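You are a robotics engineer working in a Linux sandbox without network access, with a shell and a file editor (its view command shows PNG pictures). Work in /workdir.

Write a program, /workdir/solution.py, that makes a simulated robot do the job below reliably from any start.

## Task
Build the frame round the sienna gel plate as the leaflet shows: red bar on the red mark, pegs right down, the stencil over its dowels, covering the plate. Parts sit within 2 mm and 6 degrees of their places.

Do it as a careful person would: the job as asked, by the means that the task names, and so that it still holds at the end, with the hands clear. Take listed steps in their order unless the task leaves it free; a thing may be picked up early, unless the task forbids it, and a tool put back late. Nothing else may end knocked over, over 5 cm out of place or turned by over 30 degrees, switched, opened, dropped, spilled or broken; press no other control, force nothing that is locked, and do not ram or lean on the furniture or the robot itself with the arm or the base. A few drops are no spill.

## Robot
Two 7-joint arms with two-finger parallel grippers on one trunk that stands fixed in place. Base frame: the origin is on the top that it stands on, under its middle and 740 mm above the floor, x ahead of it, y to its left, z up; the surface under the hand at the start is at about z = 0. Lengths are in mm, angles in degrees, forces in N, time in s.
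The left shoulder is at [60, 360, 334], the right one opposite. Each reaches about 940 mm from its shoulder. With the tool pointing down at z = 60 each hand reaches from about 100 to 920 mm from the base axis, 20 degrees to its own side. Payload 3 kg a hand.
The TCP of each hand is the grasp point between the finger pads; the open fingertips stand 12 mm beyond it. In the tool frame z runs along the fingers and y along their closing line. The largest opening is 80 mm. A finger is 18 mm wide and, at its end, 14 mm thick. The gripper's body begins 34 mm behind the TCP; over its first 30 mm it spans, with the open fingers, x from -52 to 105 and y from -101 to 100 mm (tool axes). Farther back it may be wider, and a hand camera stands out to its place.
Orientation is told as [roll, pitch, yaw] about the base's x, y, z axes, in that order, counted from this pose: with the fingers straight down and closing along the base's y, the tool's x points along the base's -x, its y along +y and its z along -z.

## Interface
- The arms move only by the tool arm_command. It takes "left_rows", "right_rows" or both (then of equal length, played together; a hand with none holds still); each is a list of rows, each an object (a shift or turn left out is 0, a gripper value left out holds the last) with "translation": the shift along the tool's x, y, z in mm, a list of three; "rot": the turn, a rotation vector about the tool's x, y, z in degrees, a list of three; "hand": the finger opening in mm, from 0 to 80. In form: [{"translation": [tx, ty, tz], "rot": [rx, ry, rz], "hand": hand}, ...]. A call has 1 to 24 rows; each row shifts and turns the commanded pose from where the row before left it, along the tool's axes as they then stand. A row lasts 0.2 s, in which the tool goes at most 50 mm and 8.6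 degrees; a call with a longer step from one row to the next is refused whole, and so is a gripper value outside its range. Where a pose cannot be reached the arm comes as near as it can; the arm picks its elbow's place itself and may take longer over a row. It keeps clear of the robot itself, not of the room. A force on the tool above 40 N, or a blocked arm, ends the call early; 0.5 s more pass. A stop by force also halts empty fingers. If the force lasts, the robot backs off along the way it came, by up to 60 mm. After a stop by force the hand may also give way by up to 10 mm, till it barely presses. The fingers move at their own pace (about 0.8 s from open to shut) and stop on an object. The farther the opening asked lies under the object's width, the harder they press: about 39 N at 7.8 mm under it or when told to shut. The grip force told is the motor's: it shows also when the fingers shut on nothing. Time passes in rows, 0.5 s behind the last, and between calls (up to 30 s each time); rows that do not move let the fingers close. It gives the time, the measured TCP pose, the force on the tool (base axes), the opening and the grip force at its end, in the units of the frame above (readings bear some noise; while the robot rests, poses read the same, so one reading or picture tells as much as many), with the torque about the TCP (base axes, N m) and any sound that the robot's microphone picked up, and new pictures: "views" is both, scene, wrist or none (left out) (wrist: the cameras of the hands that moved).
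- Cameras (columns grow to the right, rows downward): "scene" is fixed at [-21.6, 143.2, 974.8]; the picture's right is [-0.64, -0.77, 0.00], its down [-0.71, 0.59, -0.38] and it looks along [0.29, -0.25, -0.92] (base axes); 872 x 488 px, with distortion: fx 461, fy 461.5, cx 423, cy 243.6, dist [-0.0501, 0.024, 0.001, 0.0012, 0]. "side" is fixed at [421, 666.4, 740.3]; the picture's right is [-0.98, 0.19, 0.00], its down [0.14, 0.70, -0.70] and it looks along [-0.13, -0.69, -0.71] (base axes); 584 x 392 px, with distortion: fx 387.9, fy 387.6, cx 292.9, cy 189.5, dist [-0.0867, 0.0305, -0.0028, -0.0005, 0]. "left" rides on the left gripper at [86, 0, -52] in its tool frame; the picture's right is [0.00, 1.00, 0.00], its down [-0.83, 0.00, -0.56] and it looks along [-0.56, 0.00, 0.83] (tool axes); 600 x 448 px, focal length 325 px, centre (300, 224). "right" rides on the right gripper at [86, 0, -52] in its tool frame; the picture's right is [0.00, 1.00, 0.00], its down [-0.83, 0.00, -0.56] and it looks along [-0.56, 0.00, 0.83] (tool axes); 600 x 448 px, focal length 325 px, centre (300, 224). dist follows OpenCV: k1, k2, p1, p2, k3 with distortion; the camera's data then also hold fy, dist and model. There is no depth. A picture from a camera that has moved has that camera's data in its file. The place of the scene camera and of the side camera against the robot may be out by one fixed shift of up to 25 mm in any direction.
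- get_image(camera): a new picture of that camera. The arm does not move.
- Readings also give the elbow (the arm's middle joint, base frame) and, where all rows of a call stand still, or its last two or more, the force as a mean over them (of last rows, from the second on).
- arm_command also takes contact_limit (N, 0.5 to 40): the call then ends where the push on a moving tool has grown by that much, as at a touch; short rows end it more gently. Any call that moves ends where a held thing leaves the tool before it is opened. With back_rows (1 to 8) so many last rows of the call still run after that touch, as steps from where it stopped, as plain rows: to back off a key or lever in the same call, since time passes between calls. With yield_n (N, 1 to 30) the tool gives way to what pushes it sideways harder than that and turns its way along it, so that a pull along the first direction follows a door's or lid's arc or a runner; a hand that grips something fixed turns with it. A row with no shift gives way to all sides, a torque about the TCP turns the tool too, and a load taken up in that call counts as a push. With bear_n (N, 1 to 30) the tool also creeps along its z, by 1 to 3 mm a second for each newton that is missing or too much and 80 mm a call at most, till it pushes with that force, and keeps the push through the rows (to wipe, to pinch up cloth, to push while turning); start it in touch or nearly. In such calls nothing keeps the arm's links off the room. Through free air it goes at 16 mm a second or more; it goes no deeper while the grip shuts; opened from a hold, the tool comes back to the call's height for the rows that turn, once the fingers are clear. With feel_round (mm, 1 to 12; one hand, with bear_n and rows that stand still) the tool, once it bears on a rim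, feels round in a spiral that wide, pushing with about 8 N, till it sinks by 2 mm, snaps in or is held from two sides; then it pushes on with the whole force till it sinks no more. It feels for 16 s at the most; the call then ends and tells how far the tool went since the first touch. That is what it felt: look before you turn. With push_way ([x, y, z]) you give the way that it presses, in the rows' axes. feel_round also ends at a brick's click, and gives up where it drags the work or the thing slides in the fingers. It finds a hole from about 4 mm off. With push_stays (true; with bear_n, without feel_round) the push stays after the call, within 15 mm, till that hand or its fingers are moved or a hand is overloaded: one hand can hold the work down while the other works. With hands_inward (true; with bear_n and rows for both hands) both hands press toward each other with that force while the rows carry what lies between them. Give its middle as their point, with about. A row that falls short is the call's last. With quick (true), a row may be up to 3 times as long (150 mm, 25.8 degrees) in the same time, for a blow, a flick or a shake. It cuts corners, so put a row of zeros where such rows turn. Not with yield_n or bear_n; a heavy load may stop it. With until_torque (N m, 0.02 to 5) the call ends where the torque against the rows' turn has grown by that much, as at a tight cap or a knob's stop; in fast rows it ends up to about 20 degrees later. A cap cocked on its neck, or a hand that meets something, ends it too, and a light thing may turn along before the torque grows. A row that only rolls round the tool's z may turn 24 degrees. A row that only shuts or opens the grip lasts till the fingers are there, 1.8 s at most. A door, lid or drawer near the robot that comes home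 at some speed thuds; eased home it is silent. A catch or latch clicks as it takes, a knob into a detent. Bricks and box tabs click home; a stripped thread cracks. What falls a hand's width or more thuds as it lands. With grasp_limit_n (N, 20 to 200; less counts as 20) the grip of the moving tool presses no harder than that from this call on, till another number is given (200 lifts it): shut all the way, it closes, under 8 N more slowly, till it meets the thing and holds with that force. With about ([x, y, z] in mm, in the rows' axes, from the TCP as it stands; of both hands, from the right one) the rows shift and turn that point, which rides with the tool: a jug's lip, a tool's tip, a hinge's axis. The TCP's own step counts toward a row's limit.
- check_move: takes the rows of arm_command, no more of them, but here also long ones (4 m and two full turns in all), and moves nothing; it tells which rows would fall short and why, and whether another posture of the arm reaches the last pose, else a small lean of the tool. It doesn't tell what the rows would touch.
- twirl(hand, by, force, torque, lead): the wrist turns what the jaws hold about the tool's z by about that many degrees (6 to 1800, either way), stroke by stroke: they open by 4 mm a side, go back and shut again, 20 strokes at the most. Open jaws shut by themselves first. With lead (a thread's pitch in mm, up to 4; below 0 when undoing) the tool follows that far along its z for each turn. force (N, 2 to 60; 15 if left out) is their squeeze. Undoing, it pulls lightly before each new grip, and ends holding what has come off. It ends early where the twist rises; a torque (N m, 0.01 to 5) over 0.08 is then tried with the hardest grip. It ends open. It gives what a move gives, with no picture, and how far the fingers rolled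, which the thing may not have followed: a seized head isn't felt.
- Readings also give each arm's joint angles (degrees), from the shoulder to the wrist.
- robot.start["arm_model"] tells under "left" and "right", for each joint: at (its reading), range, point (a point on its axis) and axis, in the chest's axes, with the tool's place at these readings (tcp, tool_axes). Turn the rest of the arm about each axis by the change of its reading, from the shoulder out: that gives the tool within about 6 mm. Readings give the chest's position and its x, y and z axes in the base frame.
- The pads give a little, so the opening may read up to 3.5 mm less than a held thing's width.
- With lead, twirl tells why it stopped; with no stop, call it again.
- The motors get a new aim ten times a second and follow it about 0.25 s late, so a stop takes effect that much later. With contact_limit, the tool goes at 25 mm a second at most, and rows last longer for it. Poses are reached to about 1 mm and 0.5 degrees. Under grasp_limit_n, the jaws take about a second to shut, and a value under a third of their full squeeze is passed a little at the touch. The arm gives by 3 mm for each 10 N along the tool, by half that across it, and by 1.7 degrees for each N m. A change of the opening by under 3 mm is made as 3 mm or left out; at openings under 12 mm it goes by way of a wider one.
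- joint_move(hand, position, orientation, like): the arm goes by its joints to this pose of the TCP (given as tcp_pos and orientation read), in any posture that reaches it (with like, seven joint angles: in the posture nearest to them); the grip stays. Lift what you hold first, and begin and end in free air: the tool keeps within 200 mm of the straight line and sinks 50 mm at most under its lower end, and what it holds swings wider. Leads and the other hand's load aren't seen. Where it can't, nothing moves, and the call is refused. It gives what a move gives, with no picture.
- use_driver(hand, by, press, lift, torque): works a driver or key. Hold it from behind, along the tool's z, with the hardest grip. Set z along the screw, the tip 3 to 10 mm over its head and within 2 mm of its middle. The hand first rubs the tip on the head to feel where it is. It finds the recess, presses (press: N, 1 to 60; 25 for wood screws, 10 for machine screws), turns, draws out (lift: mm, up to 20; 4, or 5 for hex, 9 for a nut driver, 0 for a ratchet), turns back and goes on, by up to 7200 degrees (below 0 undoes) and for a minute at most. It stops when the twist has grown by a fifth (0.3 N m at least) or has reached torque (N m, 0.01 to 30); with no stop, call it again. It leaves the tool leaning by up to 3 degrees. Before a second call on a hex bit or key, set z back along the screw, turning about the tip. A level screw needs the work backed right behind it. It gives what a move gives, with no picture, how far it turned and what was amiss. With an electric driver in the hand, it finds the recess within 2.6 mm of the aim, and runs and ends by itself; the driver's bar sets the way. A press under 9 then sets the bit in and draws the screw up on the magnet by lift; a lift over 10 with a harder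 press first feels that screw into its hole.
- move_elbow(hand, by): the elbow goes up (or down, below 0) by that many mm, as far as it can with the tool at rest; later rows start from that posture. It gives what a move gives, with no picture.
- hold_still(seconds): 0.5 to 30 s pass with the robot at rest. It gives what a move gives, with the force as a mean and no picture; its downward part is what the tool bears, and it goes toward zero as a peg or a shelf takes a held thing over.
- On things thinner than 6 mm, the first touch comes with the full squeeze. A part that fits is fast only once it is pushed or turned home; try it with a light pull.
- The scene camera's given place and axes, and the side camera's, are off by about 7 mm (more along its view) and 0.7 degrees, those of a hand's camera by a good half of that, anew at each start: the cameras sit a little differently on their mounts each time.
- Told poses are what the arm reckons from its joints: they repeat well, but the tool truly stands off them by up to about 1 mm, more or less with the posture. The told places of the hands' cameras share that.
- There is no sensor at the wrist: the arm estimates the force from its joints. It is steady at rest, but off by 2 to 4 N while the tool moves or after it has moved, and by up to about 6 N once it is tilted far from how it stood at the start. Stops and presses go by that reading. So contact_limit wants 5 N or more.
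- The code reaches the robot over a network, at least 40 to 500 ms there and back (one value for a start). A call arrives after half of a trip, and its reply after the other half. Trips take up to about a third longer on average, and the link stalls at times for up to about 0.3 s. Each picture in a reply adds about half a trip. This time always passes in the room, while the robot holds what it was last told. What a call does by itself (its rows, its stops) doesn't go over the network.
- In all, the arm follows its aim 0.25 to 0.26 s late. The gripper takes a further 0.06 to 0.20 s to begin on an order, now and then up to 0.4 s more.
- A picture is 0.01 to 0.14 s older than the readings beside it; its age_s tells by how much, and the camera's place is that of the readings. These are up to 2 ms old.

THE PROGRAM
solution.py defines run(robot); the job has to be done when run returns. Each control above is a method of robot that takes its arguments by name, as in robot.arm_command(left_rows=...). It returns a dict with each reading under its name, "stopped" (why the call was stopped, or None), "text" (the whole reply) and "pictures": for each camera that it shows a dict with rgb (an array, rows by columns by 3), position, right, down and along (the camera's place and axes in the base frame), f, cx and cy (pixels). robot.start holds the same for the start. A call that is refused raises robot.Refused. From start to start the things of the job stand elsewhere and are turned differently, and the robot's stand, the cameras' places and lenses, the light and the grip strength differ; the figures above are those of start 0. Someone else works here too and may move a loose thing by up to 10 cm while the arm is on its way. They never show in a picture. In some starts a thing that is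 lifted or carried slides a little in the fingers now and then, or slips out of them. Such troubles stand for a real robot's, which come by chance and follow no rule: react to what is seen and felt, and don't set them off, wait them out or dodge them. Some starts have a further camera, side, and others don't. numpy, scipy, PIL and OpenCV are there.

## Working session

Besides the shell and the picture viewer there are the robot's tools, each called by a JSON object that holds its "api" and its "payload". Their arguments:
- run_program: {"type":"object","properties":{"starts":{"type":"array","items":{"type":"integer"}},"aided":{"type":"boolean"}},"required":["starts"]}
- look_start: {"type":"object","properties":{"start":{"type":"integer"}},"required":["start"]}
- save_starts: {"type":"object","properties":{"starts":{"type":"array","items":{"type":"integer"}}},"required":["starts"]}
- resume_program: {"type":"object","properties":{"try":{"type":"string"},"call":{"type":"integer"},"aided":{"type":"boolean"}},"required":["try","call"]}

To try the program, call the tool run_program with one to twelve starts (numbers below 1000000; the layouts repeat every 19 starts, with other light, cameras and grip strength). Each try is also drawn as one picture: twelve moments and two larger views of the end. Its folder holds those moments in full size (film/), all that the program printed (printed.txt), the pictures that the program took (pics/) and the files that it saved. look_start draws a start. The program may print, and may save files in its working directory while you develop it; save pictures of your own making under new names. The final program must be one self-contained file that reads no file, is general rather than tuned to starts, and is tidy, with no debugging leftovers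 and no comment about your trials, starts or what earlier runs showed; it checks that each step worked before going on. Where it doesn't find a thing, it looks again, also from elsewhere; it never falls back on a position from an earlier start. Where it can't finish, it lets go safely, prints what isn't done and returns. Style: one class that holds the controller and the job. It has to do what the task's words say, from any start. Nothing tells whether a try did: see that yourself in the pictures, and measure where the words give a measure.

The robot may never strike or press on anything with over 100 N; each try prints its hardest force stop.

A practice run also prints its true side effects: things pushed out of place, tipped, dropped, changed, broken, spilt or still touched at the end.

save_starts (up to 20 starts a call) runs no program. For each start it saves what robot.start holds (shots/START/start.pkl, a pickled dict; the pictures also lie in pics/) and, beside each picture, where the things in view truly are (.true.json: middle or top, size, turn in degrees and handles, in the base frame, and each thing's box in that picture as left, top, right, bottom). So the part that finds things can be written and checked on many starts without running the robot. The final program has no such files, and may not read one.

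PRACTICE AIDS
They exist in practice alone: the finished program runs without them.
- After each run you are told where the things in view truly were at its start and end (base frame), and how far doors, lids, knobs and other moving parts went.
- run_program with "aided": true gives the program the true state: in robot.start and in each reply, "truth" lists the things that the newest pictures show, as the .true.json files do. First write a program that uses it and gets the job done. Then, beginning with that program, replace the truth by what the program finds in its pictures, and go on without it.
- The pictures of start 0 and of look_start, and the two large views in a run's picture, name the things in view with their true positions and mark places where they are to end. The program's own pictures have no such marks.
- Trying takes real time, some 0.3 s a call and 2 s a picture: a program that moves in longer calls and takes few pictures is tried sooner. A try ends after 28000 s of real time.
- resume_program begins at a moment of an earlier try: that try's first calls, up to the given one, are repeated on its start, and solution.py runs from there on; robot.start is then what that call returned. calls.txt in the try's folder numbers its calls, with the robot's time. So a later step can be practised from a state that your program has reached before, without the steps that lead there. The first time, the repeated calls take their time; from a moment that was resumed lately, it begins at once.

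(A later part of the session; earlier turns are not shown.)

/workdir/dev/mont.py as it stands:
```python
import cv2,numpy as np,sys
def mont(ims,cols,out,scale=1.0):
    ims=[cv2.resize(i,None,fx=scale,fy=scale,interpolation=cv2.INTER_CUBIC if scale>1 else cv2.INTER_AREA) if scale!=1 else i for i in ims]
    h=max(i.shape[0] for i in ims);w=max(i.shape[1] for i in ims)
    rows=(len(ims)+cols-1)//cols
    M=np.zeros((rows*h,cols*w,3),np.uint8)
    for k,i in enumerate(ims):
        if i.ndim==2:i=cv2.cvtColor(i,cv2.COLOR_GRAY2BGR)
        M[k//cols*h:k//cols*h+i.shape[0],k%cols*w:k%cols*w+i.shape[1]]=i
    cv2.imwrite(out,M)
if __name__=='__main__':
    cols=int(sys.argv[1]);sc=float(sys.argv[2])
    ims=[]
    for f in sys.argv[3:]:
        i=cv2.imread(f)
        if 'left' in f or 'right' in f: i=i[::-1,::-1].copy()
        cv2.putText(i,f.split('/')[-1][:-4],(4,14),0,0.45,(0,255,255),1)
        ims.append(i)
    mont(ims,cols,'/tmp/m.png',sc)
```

{"api": "run_program", "payload": {"starts": [0], "aided": true}}

```text
start 0: the program ran to its end; ended at 92 s after 75 calls; force stops 1, the hardest at 53 N; side effects: none; picture: runs/005_start0/film.png
truly, at the start (base frame, mm): dark side bar middle [385.0, 183.0, 22.0], turned -88.0 degrees; dark side bar middle [385.0, -167.0, 22.0], turned -92.0 degrees; pale front bar middle [385.0, -227.0, 20.0], turned 1.0 degrees; red back bar middle [385.0, -287.0, 20.0], turned -1.0 degrees; yellow peg middle [245.0, -167.0, 30.0], turned -90.0 degrees; yellow peg middle [245.0, -217.0, 30.0], turned -90.0 degrees; yellow peg middle [245.0, -267.0, 30.0], turned -90.0 degrees; yellow peg middle [245.0, -317.0, 30.0], turned -90.0 degrees; register dowel middle [232.0, 155.0, 30.0], turned 81.0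 degrees; register dowel middle [245.0, 258.0, 30.0], turned -90.0 degrees; framed pebble stencil middle [351.0, 309.0, 19.0], turned -145.0 degrees; frame leaflet middle [620.0, 8.0, 133.0], turned -90.0 degrees; frame project board middle [355.0, 8.0, 16.0], turned -90.0 degrees; gel plate base middle [320.0, 8.0, 26.0], turned -90.0 degrees; teal t-shirt middle [329.0, -496.0, 32.0], its own corners (two of the hem, then the upper outer ends) [[241.0, -504.0, 2.0], [314.0, -491.0, 1.0], [374.0, -594.0, 1.0], [270.0, -420.0, 1.0]], the middle of its top edge [416.0, -519.0, 2.0], 21% lying open
truly, at the end (base frame, mm): dark side bar middle [385.0, 183.0, 22.0], turned -88.0 degrees; dark side bar middle [385.0, -167.0, 22.0], turned -92.0 degrees; pale front bar middle [385.0, -227.0, 20.0], turned 1.0 degrees; red back bar middle [385.0, -287.0, 20.0], turned -1.0 degrees; yellow peg middle [246.0, -167.0, 30.0], turned -92.0 degrees; yellow peg middle [245.0, -217.0, 30.0], turned -90.0 degrees; yellow peg middle [245.0, -267.0, 30.0], turned -90.0 degrees; yellow peg middle [245.0, -317.0, 30.0], turned -90.0 degrees; register dowel middle [232.0, 155.0, 30.0], turned 81.0 degrees; register dowel middle [245.0, 258.0, 30.0], turned -90.0 degrees; framed pebble stencil middle [351.0, 309.0, 19.0], turned -145.0 degrees; teal t-shirt middle [329.0, -496.0, 32.0], its own corners (two of the hem, then the upper outer ends) [[241.0, -504.0, 2.0], [314.0, -491.0, 1.0], [374.0, -594.0, 1.0], [270.0, -420.0, 1.0]], the middle of its top edge [416.0, -519.0, 2.0], 21% lying open; spotted cloth middle [332.0, 521.0, 15.0], its own corners [[468.0, 591.0, 1.0], [253.0, 601.0, 1.0], [205.0, 443.0, 1.0], [448.0, 453.0, 2.0]], 38% lying open; gel plate base middle [320.0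, 8.0, 26.0], turned -90.0 degrees; frame project board middle [355.0, 8.0, 16.0], turned -90.0 degrees; frame leaflet middle [620.0, 8.0, 133.0], turned -90.0 degrees
oint angles: [-44.7, -23.0, 115.4, 168.0, 84.2, 20.6, -11.4]
right_elbow: [2.1, -197.0, 610.9]
right joints allow a turn about the tool's z of: [130.0, -200.0]
chest position: [0.1, -0.0, 334.1]
chest axes: [[1.0, 0.0, 0.0], [0.0, 1.0, 0.0], [0.0, 0.0, 1.0]]
right -> [ 245 -167  100] [244.4, -166.1, 99.6] [-0.3, 0.1, -0.1] [0.3, -1.4, -3.1] [-8.7, -29.2, 77.4, 173.7, 66.5, 31.2, 3.8] 54.5
STOP stopped in row 3 (right hand): the force on the tool passed its limit at 53 N (the readings are from after the stop); the commanded pose is now the measured one
right -> [ 245 -167   60] [246.1, -166.3, 66.1] [-0.3, 0.0, -0.1] [0.9, -0.8, -2.6] [-32.8, -17.6, 100.9, 171.0, 71.8, 18.2, -2.3] 56.2
STOP stopped in row 2 (right hand): the force on the tool changed by as much as was asked; the commanded pose now lies on the row's line, as far along as the tool got
right -> [ 245 -167   47] [246.0, -166.3, 65.7] [-0.3, 0.0, 0.0] [1.4, -1.1, -1.7] [-33.4, -17.4, 101.4, 171.0, 71.7, 17.8, -2.3] 57.5
right -> [ 245 -167  120] [244.9, -166.6, 120.4] [-0.2, -0.1, -0.1] [2.3, -0.9, -5.1] [-6.4, -44.1, 76.3, 173.8, 70.1, 45.8, 2.3] 60.4
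right -> [ 390.  -306.3   93.7] [390.4, -306.6, 93.5] [0.4, -9.9, 90.3] [-0.6, -0.8, -2.9] [-73.7, -14.8, 90.7, 162.8, 61.3, 28.1, -130.6] 63.5
right -> [ 343.7 -230.    93.7] [344.1, -229.3, 93.2] [-0.1, -10.6, -0.2] [-0.8, -2.0, -3.1] [-46.7, -27.7, 97.6, 167.4, 84.7, 19.0, -29.6] 66.8
right -> [ 320. -114.   98.] [320.1, -114.0, 97.7] [0.1, 0.2, 90.0] [0.2, -2.6, -1.8] [-42.6, -21.7, 98.1, 159.6, 52.5, 27.4, -83.3] 70.1
right -> [365.7 -80.   53.9] [365.6, -79.8, 54.7] [0.4, 10.2, -0.2] [1.0, -2.0, -1.5] [-66.0, -43.4, 114.1, 141.6, 68.5, 52.2, -6.9] 73.4
right -> [ 400 -330  250] [400.2, -329.8, 249.8] [0.0, 0.0, 0.4] [0.1, -1.8, -3.4] [-48.1, -49.1, 54.7, 158.7, 43.8, 63.2, -29.1] 75.9
left -> [385. 214.  68.] [384.3, 214.0, 67.9] [0.1, -0.1, -90.4] [0.5, 1.4, -1.3] [7.3, 7.0, 14.4, 163.1, -9.5, 10.2, -59.4] 79.0
left -> [216. 230.  68.] [261.7, 225.0, 67.6] [0.2, 0.0, -23.6] [-2.0, -1.1, -0.3] [149.8, 41.8, -82.9, 173.8, 89.9, 41.3, -44.3] 84.1
left -> [202.2  60.  158.8] [201.9, 60.3, 159.6] [0.2, 34.0, 0.0] [0.0, -1.5, -2.4] [151.0, 36.8, -97.7, 150.4, 58.2, 82.4, 8.8] 86.2
left -> [162.2  64.5 183.9] [182.2, 62.3, 171.5] [-7.5, 20.9, -65.6] [-1.1, 0.0, -1.3] [163.7, 61.7, -98.6, 149.5, 57.2, 89.6, -46.3] 89.0
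left -> [400 330 250] [399.4, 330.0, 249.4] [0.1, 0.0, 0.2] [-0.1, 0.2, -0.5] [122.3, 61.5, -117.7, 157.3, 54.1, 73.5, -36.6] 91.8
```

```bash
cd /workdir; head -75 runs/005_start0/printed.txt | cut -c1-220; ls runs/005_start0/pics | grep png | tr '\n' ' '
```

```text
right -> [ 400 -330  250] [400.6, -329.9, 250.8] [0.0, -0.1, 0.2] [0.2, -1.1, -1.2] [5.5, -30.7, -0.5, 161.8, -0.3, 48.7, 5.0] 2.4
left -> [400 200 250] [399.4, 199.8, 249.8] [-0.1, -0.3, 0.0] [-0.5, -1.4, 0.1] [14.8, -24.1, 10.9, 156.4, 6.1, 47.2, 20.7] 3.7
right -> [ 380 -100  120] [380.2, -99.3, 119.1] [-0.2, -0.1, 0.2] [-0.4, -1.6, -2.6] [17.9, 2.8, 20.7, 154.0, -3.0, 23.4, 41.2] 5.5
hold [380.5, -99.8, 119.1] [0.1, -0.2, 0.2] [-1.1, -1.6, -2.3]
hold [380.5, -99.8, 119.1] [0.1, -0.2, 0.2] [-1.1, -1.6, -2.3]
hold [380.5, -99.8, 119.1] [0.1, -0.2, 0.2] [-1.1, -1.6, -2.3]
[0, 0, 0] [380.5, -99.8, 119.1] [0.1, -0.2, 0.2] [-1.1, -1.5, -2.3]
[0, 0, 0] [380.5, -99.8, 119.1] [0.1, -0.2, 0.2] [-1.0, -1.6, -2.3]
[0.3, 0, 0] [379.2, -99.9, 119.2] [0.1, -0.2, 0.2] [-0.1, -1.9, -2.1]
[0.3, 0, 0] [379.3, -99.9, 119.2] [0.1, -0.2, 0.2] [0.0, -1.9, -2.0]
[0.3, 0, 0] [379.3, -99.9, 119.2] [0.1, -0.2, 0.2] [0.0, -2.0, -1.9]
[-0.3, 0, 0] [379.3, -99.9, 119.2] [0.1, -0.2, 0.2] [-0.1, -2.0, -1.9]
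[-0.3, 0, 0] [379.3, -99.9, 119.2] [0.1, -0.2, 0.2] [-0.1, -2.0, -2.0]
[0, 0.3, 0] [379.3, -99.9, 119.2] [0.1, -0.2, 0.2] [0.1, -2.1, -1.9]
[0, 0.3, 0] [379.3, -99.9, 119.2] [0.1, -0.2, 0.2] [-0.1, -2.1, -1.9]
[0, -0.3, 0] [379.3, -99.9, 119.2] [0.1, -0.2, 0.2] [0.0, -2.1, -1.9]
[0, -0.3, 0] [379.3, -99.9, 119.2] [0.1, -0.2, 0.2] [-0.1, -1.9, -1.9]
[0, 0, 0.3] [379.3, -99.9, 119.2] [0.1, -0.2, 0.2] [-0.1, -2.0, -1.9]
[0, 0, 0.3] [379.3, -99.9, 119.2] [0.1, -0.2, 0.2] [0.0, -2.0, -2.0]
[1, 0, 0] [379.3, -99.9, 119.2] [0.1, -0.2, 0.2] [0.0, -2.0, -1.9]
[-1, 0, 0] [379.3, -99.9, 119.2] [0.1, -0.2, 0.2] [-0.1, -2.0, -1.9]
[0, 1, 0] [379.8, -99.2, 119.1] [0.1, -0.1, 0.2] [0.0, -1.8, -1.7]
[0, -1, 0] [379.2, -99.8, 119.1] [0.1, -0.2, 0.2] [-0.2, -2.5, -1.7]
[0, 0, 20] [379.1, -99.6, 98.8] [0.1, -0.1, 0.2] [0.2, 0.6, -0.7]
[0, 0, -20] [379.0, -100.3, 118.8] [0.1, -0.2, 0.2] [-0.1, -0.2, -3.1]
[0, 0, 20] [379.8, -99.4, 98.2] [0.0, -0.1, 0.2] [0.0, -1.2, -0.8]
[0, 0, -20] [379.6, -100.1, 119.0] [0.1, -0.2, 0.2] [0.5, -1.8, -4.1]
rot [0, 0, 0.2] [379.6, -100.1, 118.7] [0.1, -0.2, 0.2] [0.5, -1.8, -3.9]
rot [0, 0, 0.2] [379.6, -100.1, 118.6] [0.1, -0.2, -0.3] [0.3, -1.9, -4.5]
rot [0, 0, -0.2] [379.6, -100.1, 118.6] [0.1, -0.1, -0.3] [0.4, -1.8, -4.5]
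rot [0, 0, -0.2] [379.6, -100.1, 118.6] [0.1, -0.2, 0.2] [0.0, -1.9, -3.9]
rot [0.2, 0, 0] [379.6, -100.1, 118.6] [0.1, -0.2, 0.2] [0.0, -2.1, -3.9]
rot [-0.2, 0, 0] [379.6, -100.1, 118.6] [0.1, -0.2, 0.2] [0.0, -2.0, -3.8]
rot [0, 0.2, 0] [379.6, -100.1, 118.6] [0.1, -0.2, 0.2] [0.1, -1.9, -3.9]
rot [0, -0.2, 0] [379.6, -100.1, 118.6] [0.1, -0.1, 0.2] [0.1, -2.0, -3.8]
time_s: 34.8
left_tcp_pos: [399.7, 199.8, 249.8]
left_orientation: [0.0, 0.0, 0.0]
left_force: [-0.8, -1.0, -0.5]
left_wrist_torque: [0.1, -0.11, 0.09]
left_grip_width: 80.1
left_grip_force: 0.1
left_joint angles: [14.7, -23.9, 10.9, 156.2, 6.0, 47.5, 20.7]
left_elbow: [4.0, 359.0, 656.0]
right_tcp_pos: [379.6, -100.1, 118.6]
right_orientation: [0.1, -0.1, 0.2]
right_force: [0.1, -2.0, -3.8]
right_wrist_torque: [0.34, -0.05, 0.06]
right_grip_width: 80.1
right_grip_force: 0.1
right_joint angles: [17.5, 2.8, 21.2, 154.3, -2.6, 23.0, 40.8]
right_elbow: [139.0, -303.9, 645.9]
right joints allow a turn about the tool's z of: [70.0, -250.0]
chest position: [0.1, -0.0, 334.1]
chest axes: [[1.0, 0.0, 0.0], [0.0, 1.0, 0.0], [0.0, 0.0, 1.0]]
dict_keys(['stopped', 'text', 'time_s', 'left_tcp_pos', 'left_orientation', 'left_force', 'left_wrist_torque', 'left_grip_width', 'left_grip_force', 'left_joint angles', 'left_elbow', 'right_tcp_pos', 'right_orientation'
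right -> [ 330 -130  200] [329.2, -129.8, 200.3] [0.2, -0.3, 0.2] [0.6, 0.7, -4.7] [22.3, -22.2, 20.5, 162.8, 12.3, 38.4, 31.5] 36.0
left -> [310.   72.4 274. ] [310.4, 72.5, 273.7] [0.1, -44.9, -90.0] [0.9, -0.8, 0.3] [79.0, -43.1, -39.5, 172.6, 31.0, 13.1, -78.0] 39.4
right -> [ 330 -170  200] [329.4, -169.9, 199.9] [0.0, 0.0, 59.9] [-0.1, -0.1, -2.3] [30.4, -25.9, 5.6, 167.0, 4.0, 38.8, -27.5] 41.9
right -> [ 330 -130  200] [331.2, -130.5, 199.7] [-0.2, 0.2, -0.3] [-0.7, -1.9, -2.3] [21.7, -21.6, 20.7, 162.2, 12.0, 39.0, 31.9] 44.4
left -> [400 330 250] [399.9, 330.2, 249.5] [-0.2, 0.1, 0.2] [1.6, -0.7, 0.3] [-10.0, -31.6, 16.0, 161.6, 11.2, 49.6, -3.4] 47.7
right -> [ 245 -167  100] [245.2, -167.2, 100.0] [-0.2, -0.1, -0.1] [-1.4, 0.6, -1.1] [-9.0, -29.9, 77.7, 173.7, 67.3, 31.7, 3.1] 49.8
right -> [ 245 -167   47] [244.8, -166.4, 47.3] [-0.4, 0.0, -0.1] [0.4, 0.3, -1.5] [-44.9, -23.0, 115.6, 167.9, 84.5, 20.6, -11.6] 51.5
time_s: 53.0
left_tcp_pos: [399.9, 329.7, 249.7]
left_orientation: [-0.2, 0.0, 0.0]
left_force: [1.6, 0.0, -0.2]
left_mean force: [1.57, 0.01, -0.16]
left_wrist_torque: [-0.04, 0.16, 0.14]
left_grip_width: 80.1
left_grip_force: 0.1
left_joint angles: [-9.9, -31.7, 16.1, 161.7, 11.2, 49.4, -3.5]
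left_elbow: [-32.9, 321.2, 645.0]
right_tcp_pos: [244.4, -167.3, 47.5]
right_orientation: [-0.5, 0.0, -0.1]
000_left.png 000_right.png 000_scene.png 000_side.png 045_left.png 047_left.png 051_right.png 054_right.png 056_right.png 059_right.png 062_right.png 064_right.png 069_right.png 071_right.png 074_right.png 076_right.png 080_left.png 083_left.png 085_left.png 087_left.png 090_side.png 
```

```bash
cd /workdir; P=runs/005_start0/pics; python3 dev/mont.py 3 1 $P/045_left.png $P/047_left.png $P/051_right.png $P/054_right.png $P/056_right.png $P/059_right.png $P/062_right.png $P/064_right.png $P/069_right.png; cp /tmp/m.png /tmp/m0.png;  python3 dev/mont.py 3 1 $P/071_right.png $P/074_right.png $P/076_right.png $P/080_left.png $P/083_left.png $P/085_left.png $P/087_left.png $P/090_side.png; grep -n "grip_w" runs/005_start0/printed.txt
```

```text
41:left_grip_width: 80.1
49:right_grip_width: 80.1
56:dict_keys(['stopped', 'text', 'time_s', 'left_tcp_pos', 'left_orientation', 'left_force', 'left_wrist_torque', 'left_grip_width', 'left_grip_force', 'left_joint angles', 'left_elbow', 'right_tcp_pos', 'right_orientation', 'right_force', 'right_wrist_torque', 'right_grip_width', 'right_grip_force', 'right_joint angles', 'right_elbow', "right joints allow a turn about the tool's z of", 'chest position', 'chest axes', 'truth', 'pictures'])
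70:left_grip_width: 80.1
79:right_grip_width: 14.5
```

View /tmp/m0.png

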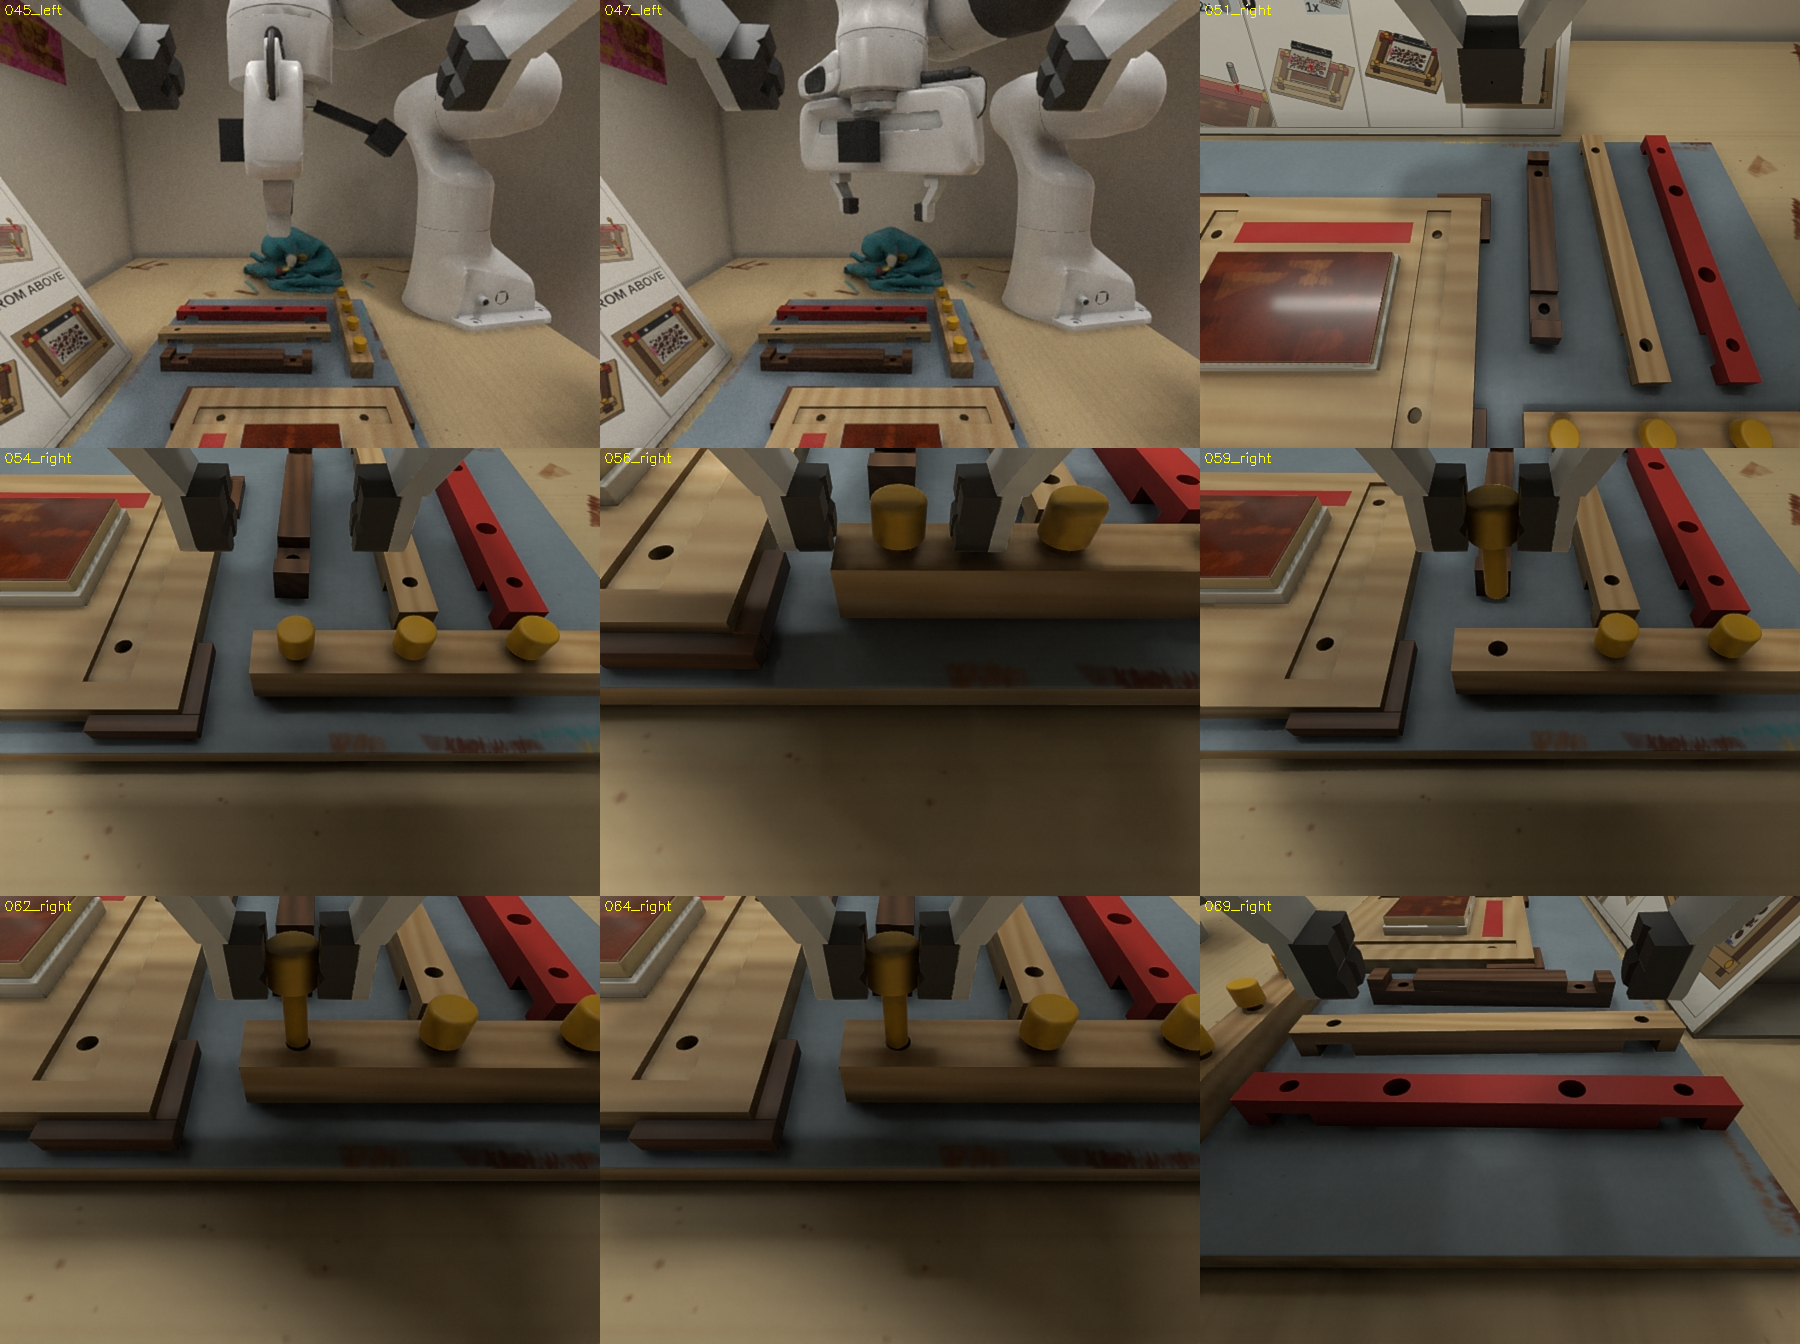

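View /tmp/m.png

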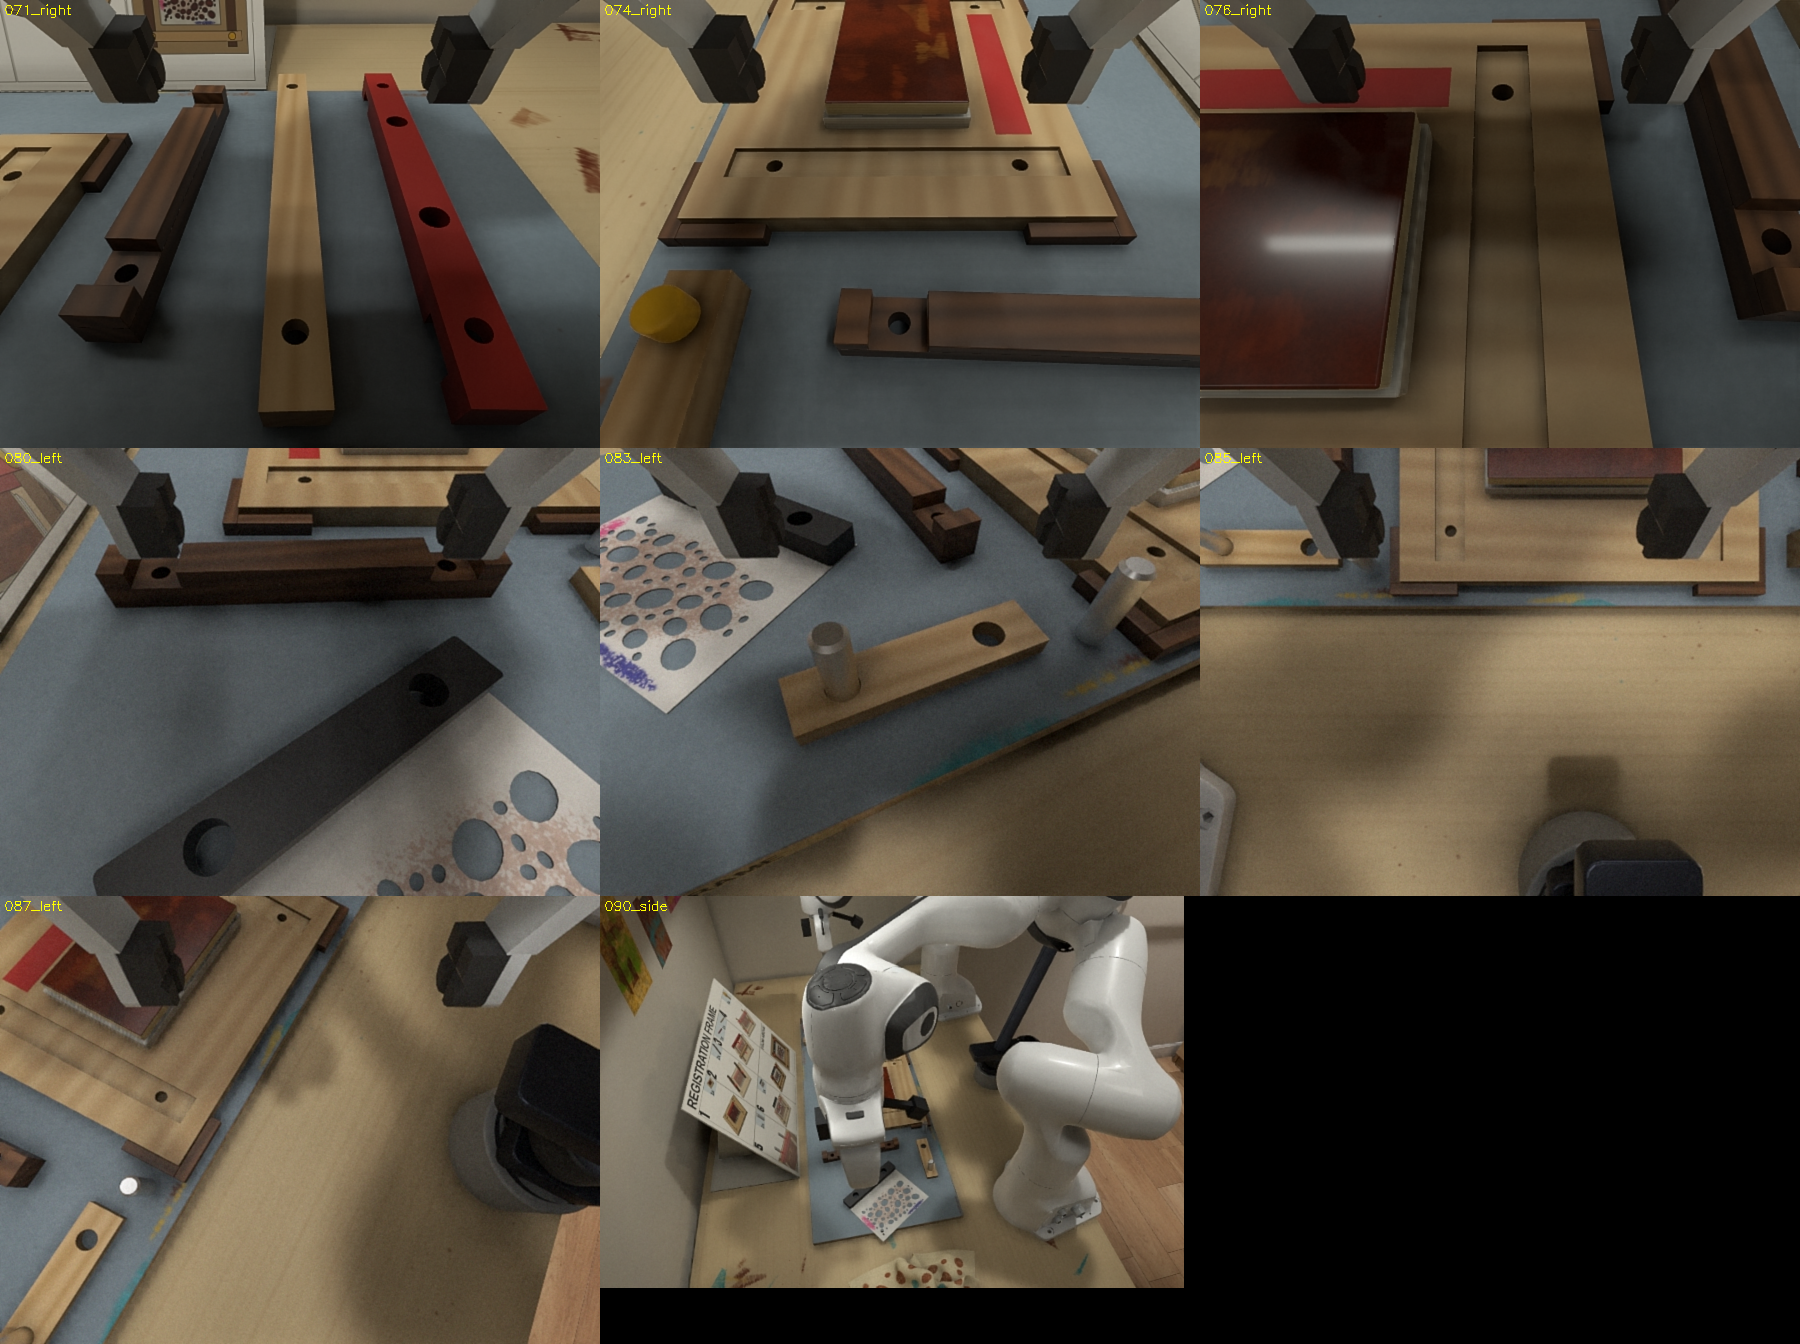

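```bash
cd /workdir
cat > dev/vis.py <<'E'
import numpy as np, cv2, pickle
from scipy.spatial.transform import Rotation as Rot
def pose(R=None,t=(0,0,0)):
    T=np.eye(4); T[:3,3]=t
    if R is not None: T[:3,:3]=R
    return T
def rz(a): return Rot.from_euler('z',a,degrees=True).as_matrix()
def nudge(T,d):
    return pose(Rot.from_rotvec(d[3:]).as_matrix()@T[:3,:3],T[:3,3]+d[:3])
def gap(A,B): # d with nudge(B,d)=A
    return np.r_[A[:3,3]-B[:3,3],Rot.from_matrix(A[:3,:3]@B[:3,:3].T).as_rotvec()]
R0=np.diag([-1.,1.,-1.])
def mkview(r,h):
    p=r['pictures'][h]
    C=pose(Rot.from_matrix(np.c_[p['right'],p['down'],p['along']]).as_matrix(),p['position'])
    tool=pose(Rot.from_euler('xyz',r[h+'_orientation'],degrees=True).as_matrix()@R0,r[h+'_tcp_pos'])
    return dict(hand=h,told=C,cam=C,tool=tool,f=p['f'],c=np.array([p['cx'],p['cy']]),rgb=p['rgb'],img=cv2.GaussianBlur(p['rgb'].astype(np.float32),(0,0),0.7),w=r[h+'_grip_width'])
def proj(v,X):
    Q=(X-v['cam'][:3,3])@v['cam'][:3,:3]
    return Q[...,:2]/np.maximum(Q[...,2:],1)*v['f']+v['c']-0.5,Q
class M:
    def __init__(s): s.P=[];s.T=[];s.N=[];s.boxes=[]
    def line(s,a,b,name,step=3):
        a,b=np.array(a,float),np.array(b,float);L=np.linalg.norm(b-a);n=max(2,int(L/step))
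        for u in np.linspace(1.5/L,1-1.5/L,n): s.P.append(a+(b-a)*u);s.T.append((b-a)/L);s.N.append(name)
    def rect(s,x0,x1,y0,y1,z,name):
        s.line((x0,y0,z),(x0,y1,z),name+'x0');s.line((x1,y0,z),(x1,y1,z),name+'x1');s.line((x0,y0,z),(x1,y0,z),name+'y0');s.line((x0,y1,z),(x1,y1,z),name+'y1')
    def ring(s,x,y,z,r,name):
        for a in np.arange(20)*np.pi/10: s.P.append([x+r*np.cos(a),y+r*np.sin(a),z]);s.T.append([-np.sin(a),np.cos(a),0]);s.N.append(name)
    def done(s):
        s.P=np.array(s.P);s.T=np.array(s.T);s.N=np.array(s.N);s.boxes=np.array(s.boxes,float).reshape(-1,2,3);return s
def hidden(P,eye,boxes):
    if not len(boxes): return np.zeros(len(P),bool)
    d=eye-P; d=np.where(np.abs(d)<1e-9,1e-9,d)
    a=(boxes[None,:,0]+.03-P[:,None])/d[:,None];b=(boxes[None,:,1]-.03-P[:,None])/d[:,None]
    lo=np.minimum(a,b).max(2);hi=np.maximum(a,b).min(2)
    return ((lo<hi)&(hi>0)&(lo<1)).any(1)
def fingers(w):
    g=w/2
    return np.array([[[-13,g-3,-15],[13,g+19,15]],[[-13,-g-19,-15],[13,-g+3,15]],[[-15,g,-70],[15,g+30,-5]],[[-15,-g-30,-70],[15,-g,-5]]],float)
def edges(m,T,v,reach):
    inv=np.linalg.inv
    X=m.P@T[:3,:3].T+T[:3,3];uv,Q=proj(v,X)
    ok=(Q[:,2]>20)&(uv>4).all(1)&(uv<np.array(v['img'].shape[1::-1])-5).all(1)
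    ok&=~hidden(m.P,(inv(T)@v['cam'])[:3,3],m.boxes)
    Ti=inv(v['tool']);ok&=~hidden(X@Ti[:3,:3].T+Ti[:3,3],(Ti@v['told'])[:3,3],fingers(v['w']))
    idx=np.where(ok)[0]
    if not len(idx): return None
    X,uv,Q=X[idx],uv[idx],Q[idx]
    t=proj(v,X+0.1*m.T[idx]@T[:3,:3].T)[0]-uv;t/=np.linalg.norm(t,axis=1,keepdims=True)+1e-9
    n=np.c_[t[:,1],-t[:,0]]
    s=np.arange(-reach-1.5,reach+1.51,.5)
    prof=0
    for k in (-1.2,0,1.2):
        G=(uv[:,None]+s[None,:,None]*n[:,None]+k*t[:,None]).astype(np.float32)
        prof=prof+cv2.remap(v['img'],G[...,0],G[...,1],cv2.INTER_LINEAR,borderMode=cv2.BORDER_REPLICATE)/3
    g=np.linalg.norm(prof[:,4:]-prof[:,:-4],axis=2);s=s[2:-2]
    peak=(g[:,1:-1]>=g[:,:-2])&(g[:,1:-1]>g[:,2:])
    sc=np.where(peak,np.minimum(g[:,1:-1],40)*np.exp(-.5*(s[1:-1]/(0.7*reach))**2),0)
    j=sc.argmax(1)+1;i=np.arange(len(j))
    a,b,c=g[i,j-1],g[i,j],g[i,j+1]
    off=s[j]+.25*(a-c)/np.minimum(a-2*b+c,-1e-6)
    good=(sc.max(1)>0)&(b>5)
    dq=np.c_[n,-(n*Q[:,:2]).sum(1)/Q[:,2]]*v['f']/Q[:,2:]
    dX=dq@v['cam'][:3,:3].T
    J=np.c_[dX,np.cross(X-T[:3,3],dX)]
    return dict(idx=idx,uv=uv,n=n,off=np.where(good,off,99),w=np.clip(b/20,0,1)*good,J=J,g=b)
def fit(m,T,views,sig,reaches=(10,7,5,3,2,1.5,1.5)):
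    T0=T;P=np.diag(1/np.array([*sig[:3],*np.radians(sig[3:])])**2)
    for reach in reaches:
        E=[e for e in (edges(m,T,v,reach) for v in views) if e]
        J=np.vstack([e['J'] for e in E]);r=np.hstack([e['off'] for e in E]);w0=np.hstack([e['w'] for e in E])
        d=np.zeros(6);d0=gap(T0,T)
        for k in range(6):
            w=w0/(1+((r-J@d)/(reach*(.6 if k<2 else .25)))**2)**2
            H=J.T@(J*w[:,None]); d=np.linalg.solve(H+P,J.T@(w*r)+P@d0)
        T=nudge(T,d)
    return T,H,np.mean(np.abs(r-J@d)<1)
def draw(v,items,scale=2):
    im=cv2.resize(v['rgb'][...,::-1].copy(),None,fx=scale,fy=scale,interpolation=cv2.INTER_CUBIC)
    for m,T in items:
        e=edges(m,T,v,1.5)
        if e:
            for p,o in zip(e['uv'],e['off']): cv2.circle(im,tuple(int(x) for x in np.round((p+.5)*scale-.5)),1,(0,255,0) if abs(o)<1 else (0,0,255),-1)
    return im[::-1,::-1].copy()
def base(pw=20.6,pl=172.6,pd=3,hr=4.3):
    m=M();m.rect(-100,100,-125,125,0,'out');m.rect(54,74,-70,70,0,'red')
    for y in(-90,90):
        m.rect(-pl/2,pl/2,y-pw/2,y+pw/2,0,'pk%d'%y)
        for x in(-64,64): m.ring(x,y,-pd,hr,'h%d_%d'%(x,y))
    m.boxes=[[[-40,-66,0],[40,66,16]]]
    return m.done()
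def bar(L,H,hx,nw,nd,up,holes):
    m=M();z=H/2*up;zn=z-nd*up
    pr=[(-L/2,-z),(-L/2,z),(-hx-nw/2,z),(-hx-nw/2,zn),(-hx+nw/2,zn),(-hx+nw/2,z),(hx-nw/2,z),(hx-nw/2,zn),(hx+nw/2,zn),(hx+nw/2,z),(L/2,z),(L/2,-z)]
    for i,(a,b) in enumerate(zip(pr,pr[1:]+pr[:1])):
        for y in(-10,10): m.line((a[0],y,a[1]),(b[0],y,b[1]),'s%d_%d'%(i,y))
        m.line((a[0],-10,a[1]),(a[0],10,a[1]),'c%d'%i,2)
    for x,r in holes:
        for sx in(-1,1):
            for zz in (-z,zn if x==hx else z): m.ring(sx*x,0,zz,r,'h%d_%d'%(sx*x,zz))
    m.boxes=[[[-L/2,-10,min(-z,zn)],[L/2,10,max(-z,zn)]]]+[[[a,-10,-H/2],[b,10,H/2]] for a,b in((-L/2,-hx-nw/2),(-hx+nw/2,hx-nw/2),(hx+nw/2,L/2))]
    return m.done()
E
cat > dev/meas.py <<'E'
import sys;sys.path.insert(0,'dev')
from vis import *
from mont import mont
from scipy.optimize import least_squares
np.set_printoptions(precision=2,suppress=True,linewidth=150)
V=[]
for f in ('004','005'):
    for tag,r in pickle.load(open(f'runs/{f}_start0/log.pkl','rb')):
        for h in r['pictures']:
            if h!='side' and tag!='leaf': V.append(mkview(r,h));V[-1]['tag']=tag
B=base();T0=pose(t=(320,8,24))
D={h:np.eye(4) for h in('left','right')}
for it in range(3):
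  for h in D:
    obs=[]
    for i,v in enumerate(V):
        if v['hand']!=h: continue
        v['cam']=v['told']@D[h]
        e=edges(B,T0,v,3)
        if not e or len(e['idx'])<150: continue
        T,H,q=fit(B,T0,[v],[5,5,5,1,1,1],(14,10,7,5,3,2,1.5,1.5) if it==0 else (4,3,2,1.5,1.5))
        if it==2: print(h,i,v['tag'],len(e['idx']),'q%.2f'%q,gap(T,T0)*[1,1,1,57.3,57.3,57.3])
        if q>.55: obs.append((v,np.linalg.inv(v['cam'])@T,np.linalg.cholesky(np.linalg.inv(np.linalg.inv(H+1e-3*np.eye(6))+np.diag([.4,.4,.4,.002,.002,.002])**2))))
    def res(x):
        Dh=nudge(np.eye(4),x)
        return np.hstack([L.T@gap(v['told']@Dh@Tc,T0) for v,Tc,L in obs]+[x/[4,4,4,.008,.008,.008]])
    x=least_squares(res,np.zeros(6),loss='soft_l1').x;D[h]=nudge(np.eye(4),x)
    if it==2: print(h,x*[1,1,1,57.3,57.3,57.3],'mount true',(np.linalg.inv(obs[0][0]['tool'])@obs[0][0]['told']@D[h])[:3,3])
for v in V:v['cam']=v['told']@D[v['hand']]
pickle.dump(V,open('/tmp/V.pkl','wb'))
E
python3 dev/meas.py
```

```text
Traceback (most recent call last):
  File "/workdir/dev/meas.py", line 10, in <module>
    if h!='side' and tag!='leaf': V.append(mkview(r,h));V[-1]['tag']=tag
                                           ~~~~~~^^^^^
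  File "/workdir/dev/vis.py", line 16, in mkview
    tool=pose(Rot.from_euler('xyz',r[h+'_orientation'],degrees=True).as_matrix()@R0,r[h+'_tcp_pos'])
                                   ~^^^^^^^^^^^^^^^^^^
KeyError: 'left_orientation'
```

```bash
cd /workdir; python3 - <<'E'
import re
s=open('dev/meas.py').read()
s=s.replace("V=[]\n","V=[]\nS=pickle.load(open('shots/0/start.pkl','rb'));MT={h:np.linalg.inv(mkview(S,h)['told'])@mkview(S,h)['tool'] for h in('left','right')}\n")
s=s.replace("V.append(mkview(r,h));V[-1]['tag']=tag","r.update({h+'_orientation':[0,0,0],h+'_tcp_pos':[0,0,0],h+'_grip_width':{'shut':0,'pegpre':35,'pegat':35,'peg':15}.get(tag,80)});v=mkview(r,h);v['tool']=v['told']@MT[h];v['tag']=tag;V.append(v)")
open('dev/meas.py','w').write(s)
E
python3 dev/meas.py; python3 -c "
import pickle;r=pickle.load(open('runs/005_start0/log.pkl','rb'))[0][1];print(r.keys())"
```

```text
left 0 top 627 q0.92 [-0.08  1.1  -0.06  0.04 -0.06 -0.04]
left 1 top 258 q0.98 [ 0.04  1.11  0.34 -0.14  0.13 -0.06]
left 4 top 307 q0.98 [-0.21  0.9  -0.54  0.09 -0.08 -0.07]
left 8 hand 257 q0.97 [-1.62  0.98  1.49 -0.23  0.03 -0.04]
left 9 hand 257 q0.96 [-1.67  0.99  1.66 -0.16  0.07  0.  ]
left 20 obl 160 q0.90 [-1.19  0.38  0.63 -0.14  0.11 -0.04]
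left 22 obl 183 q0.97 [-0.65  0.77 -0.51 -0.24  0.08 -0.13]
left 23 obl 312 q0.96 [-1.55 -0.18  0.33  0.49  0.35  0.02]
left [ 3.44 -1.78  0.9   0.07 -0.07 -0.08] mount true [ 88.56   4.43 -49.66]
right 5 top 255 q0.88 [ 0.02  0.67 -0.69  0.4   0.06  0.09]
right 7 top 355 q0.94 [-0.21  0.61 -0.97  0.02 -0.    0.05]
right 10 shut 442 q0.95 [0.11 1.   0.56 0.07 0.34 0.06]
right 11 pegpre 179 q0.90 [ 0.51 -0.07  0.16 -0.01 -0.02  0.13]
right 13 peg 219 q0.91 [ 0.44  0.24  0.48  0.03 -0.05  0.1 ]
right 16 obl 296 q0.95 [ 1.65  1.73 -2.22 -0.17 -0.11  0.04]
right 18 obl 446 q0.60 [ 0.56 -3.34  2.04 -0.24 -0.17 -0.03]
right 19 obl 213 q1.00 [ 0.58 -0.03  0.36 -0.18 -0.06  0.06]
right [-3.88 -4.22  3.6   0.29  0.06 -0.14] mount true [ 87.78  -1.48 -46.86]
dict_keys(['stopped', 'text', 'taken', 'truth', 'pictures'])
```

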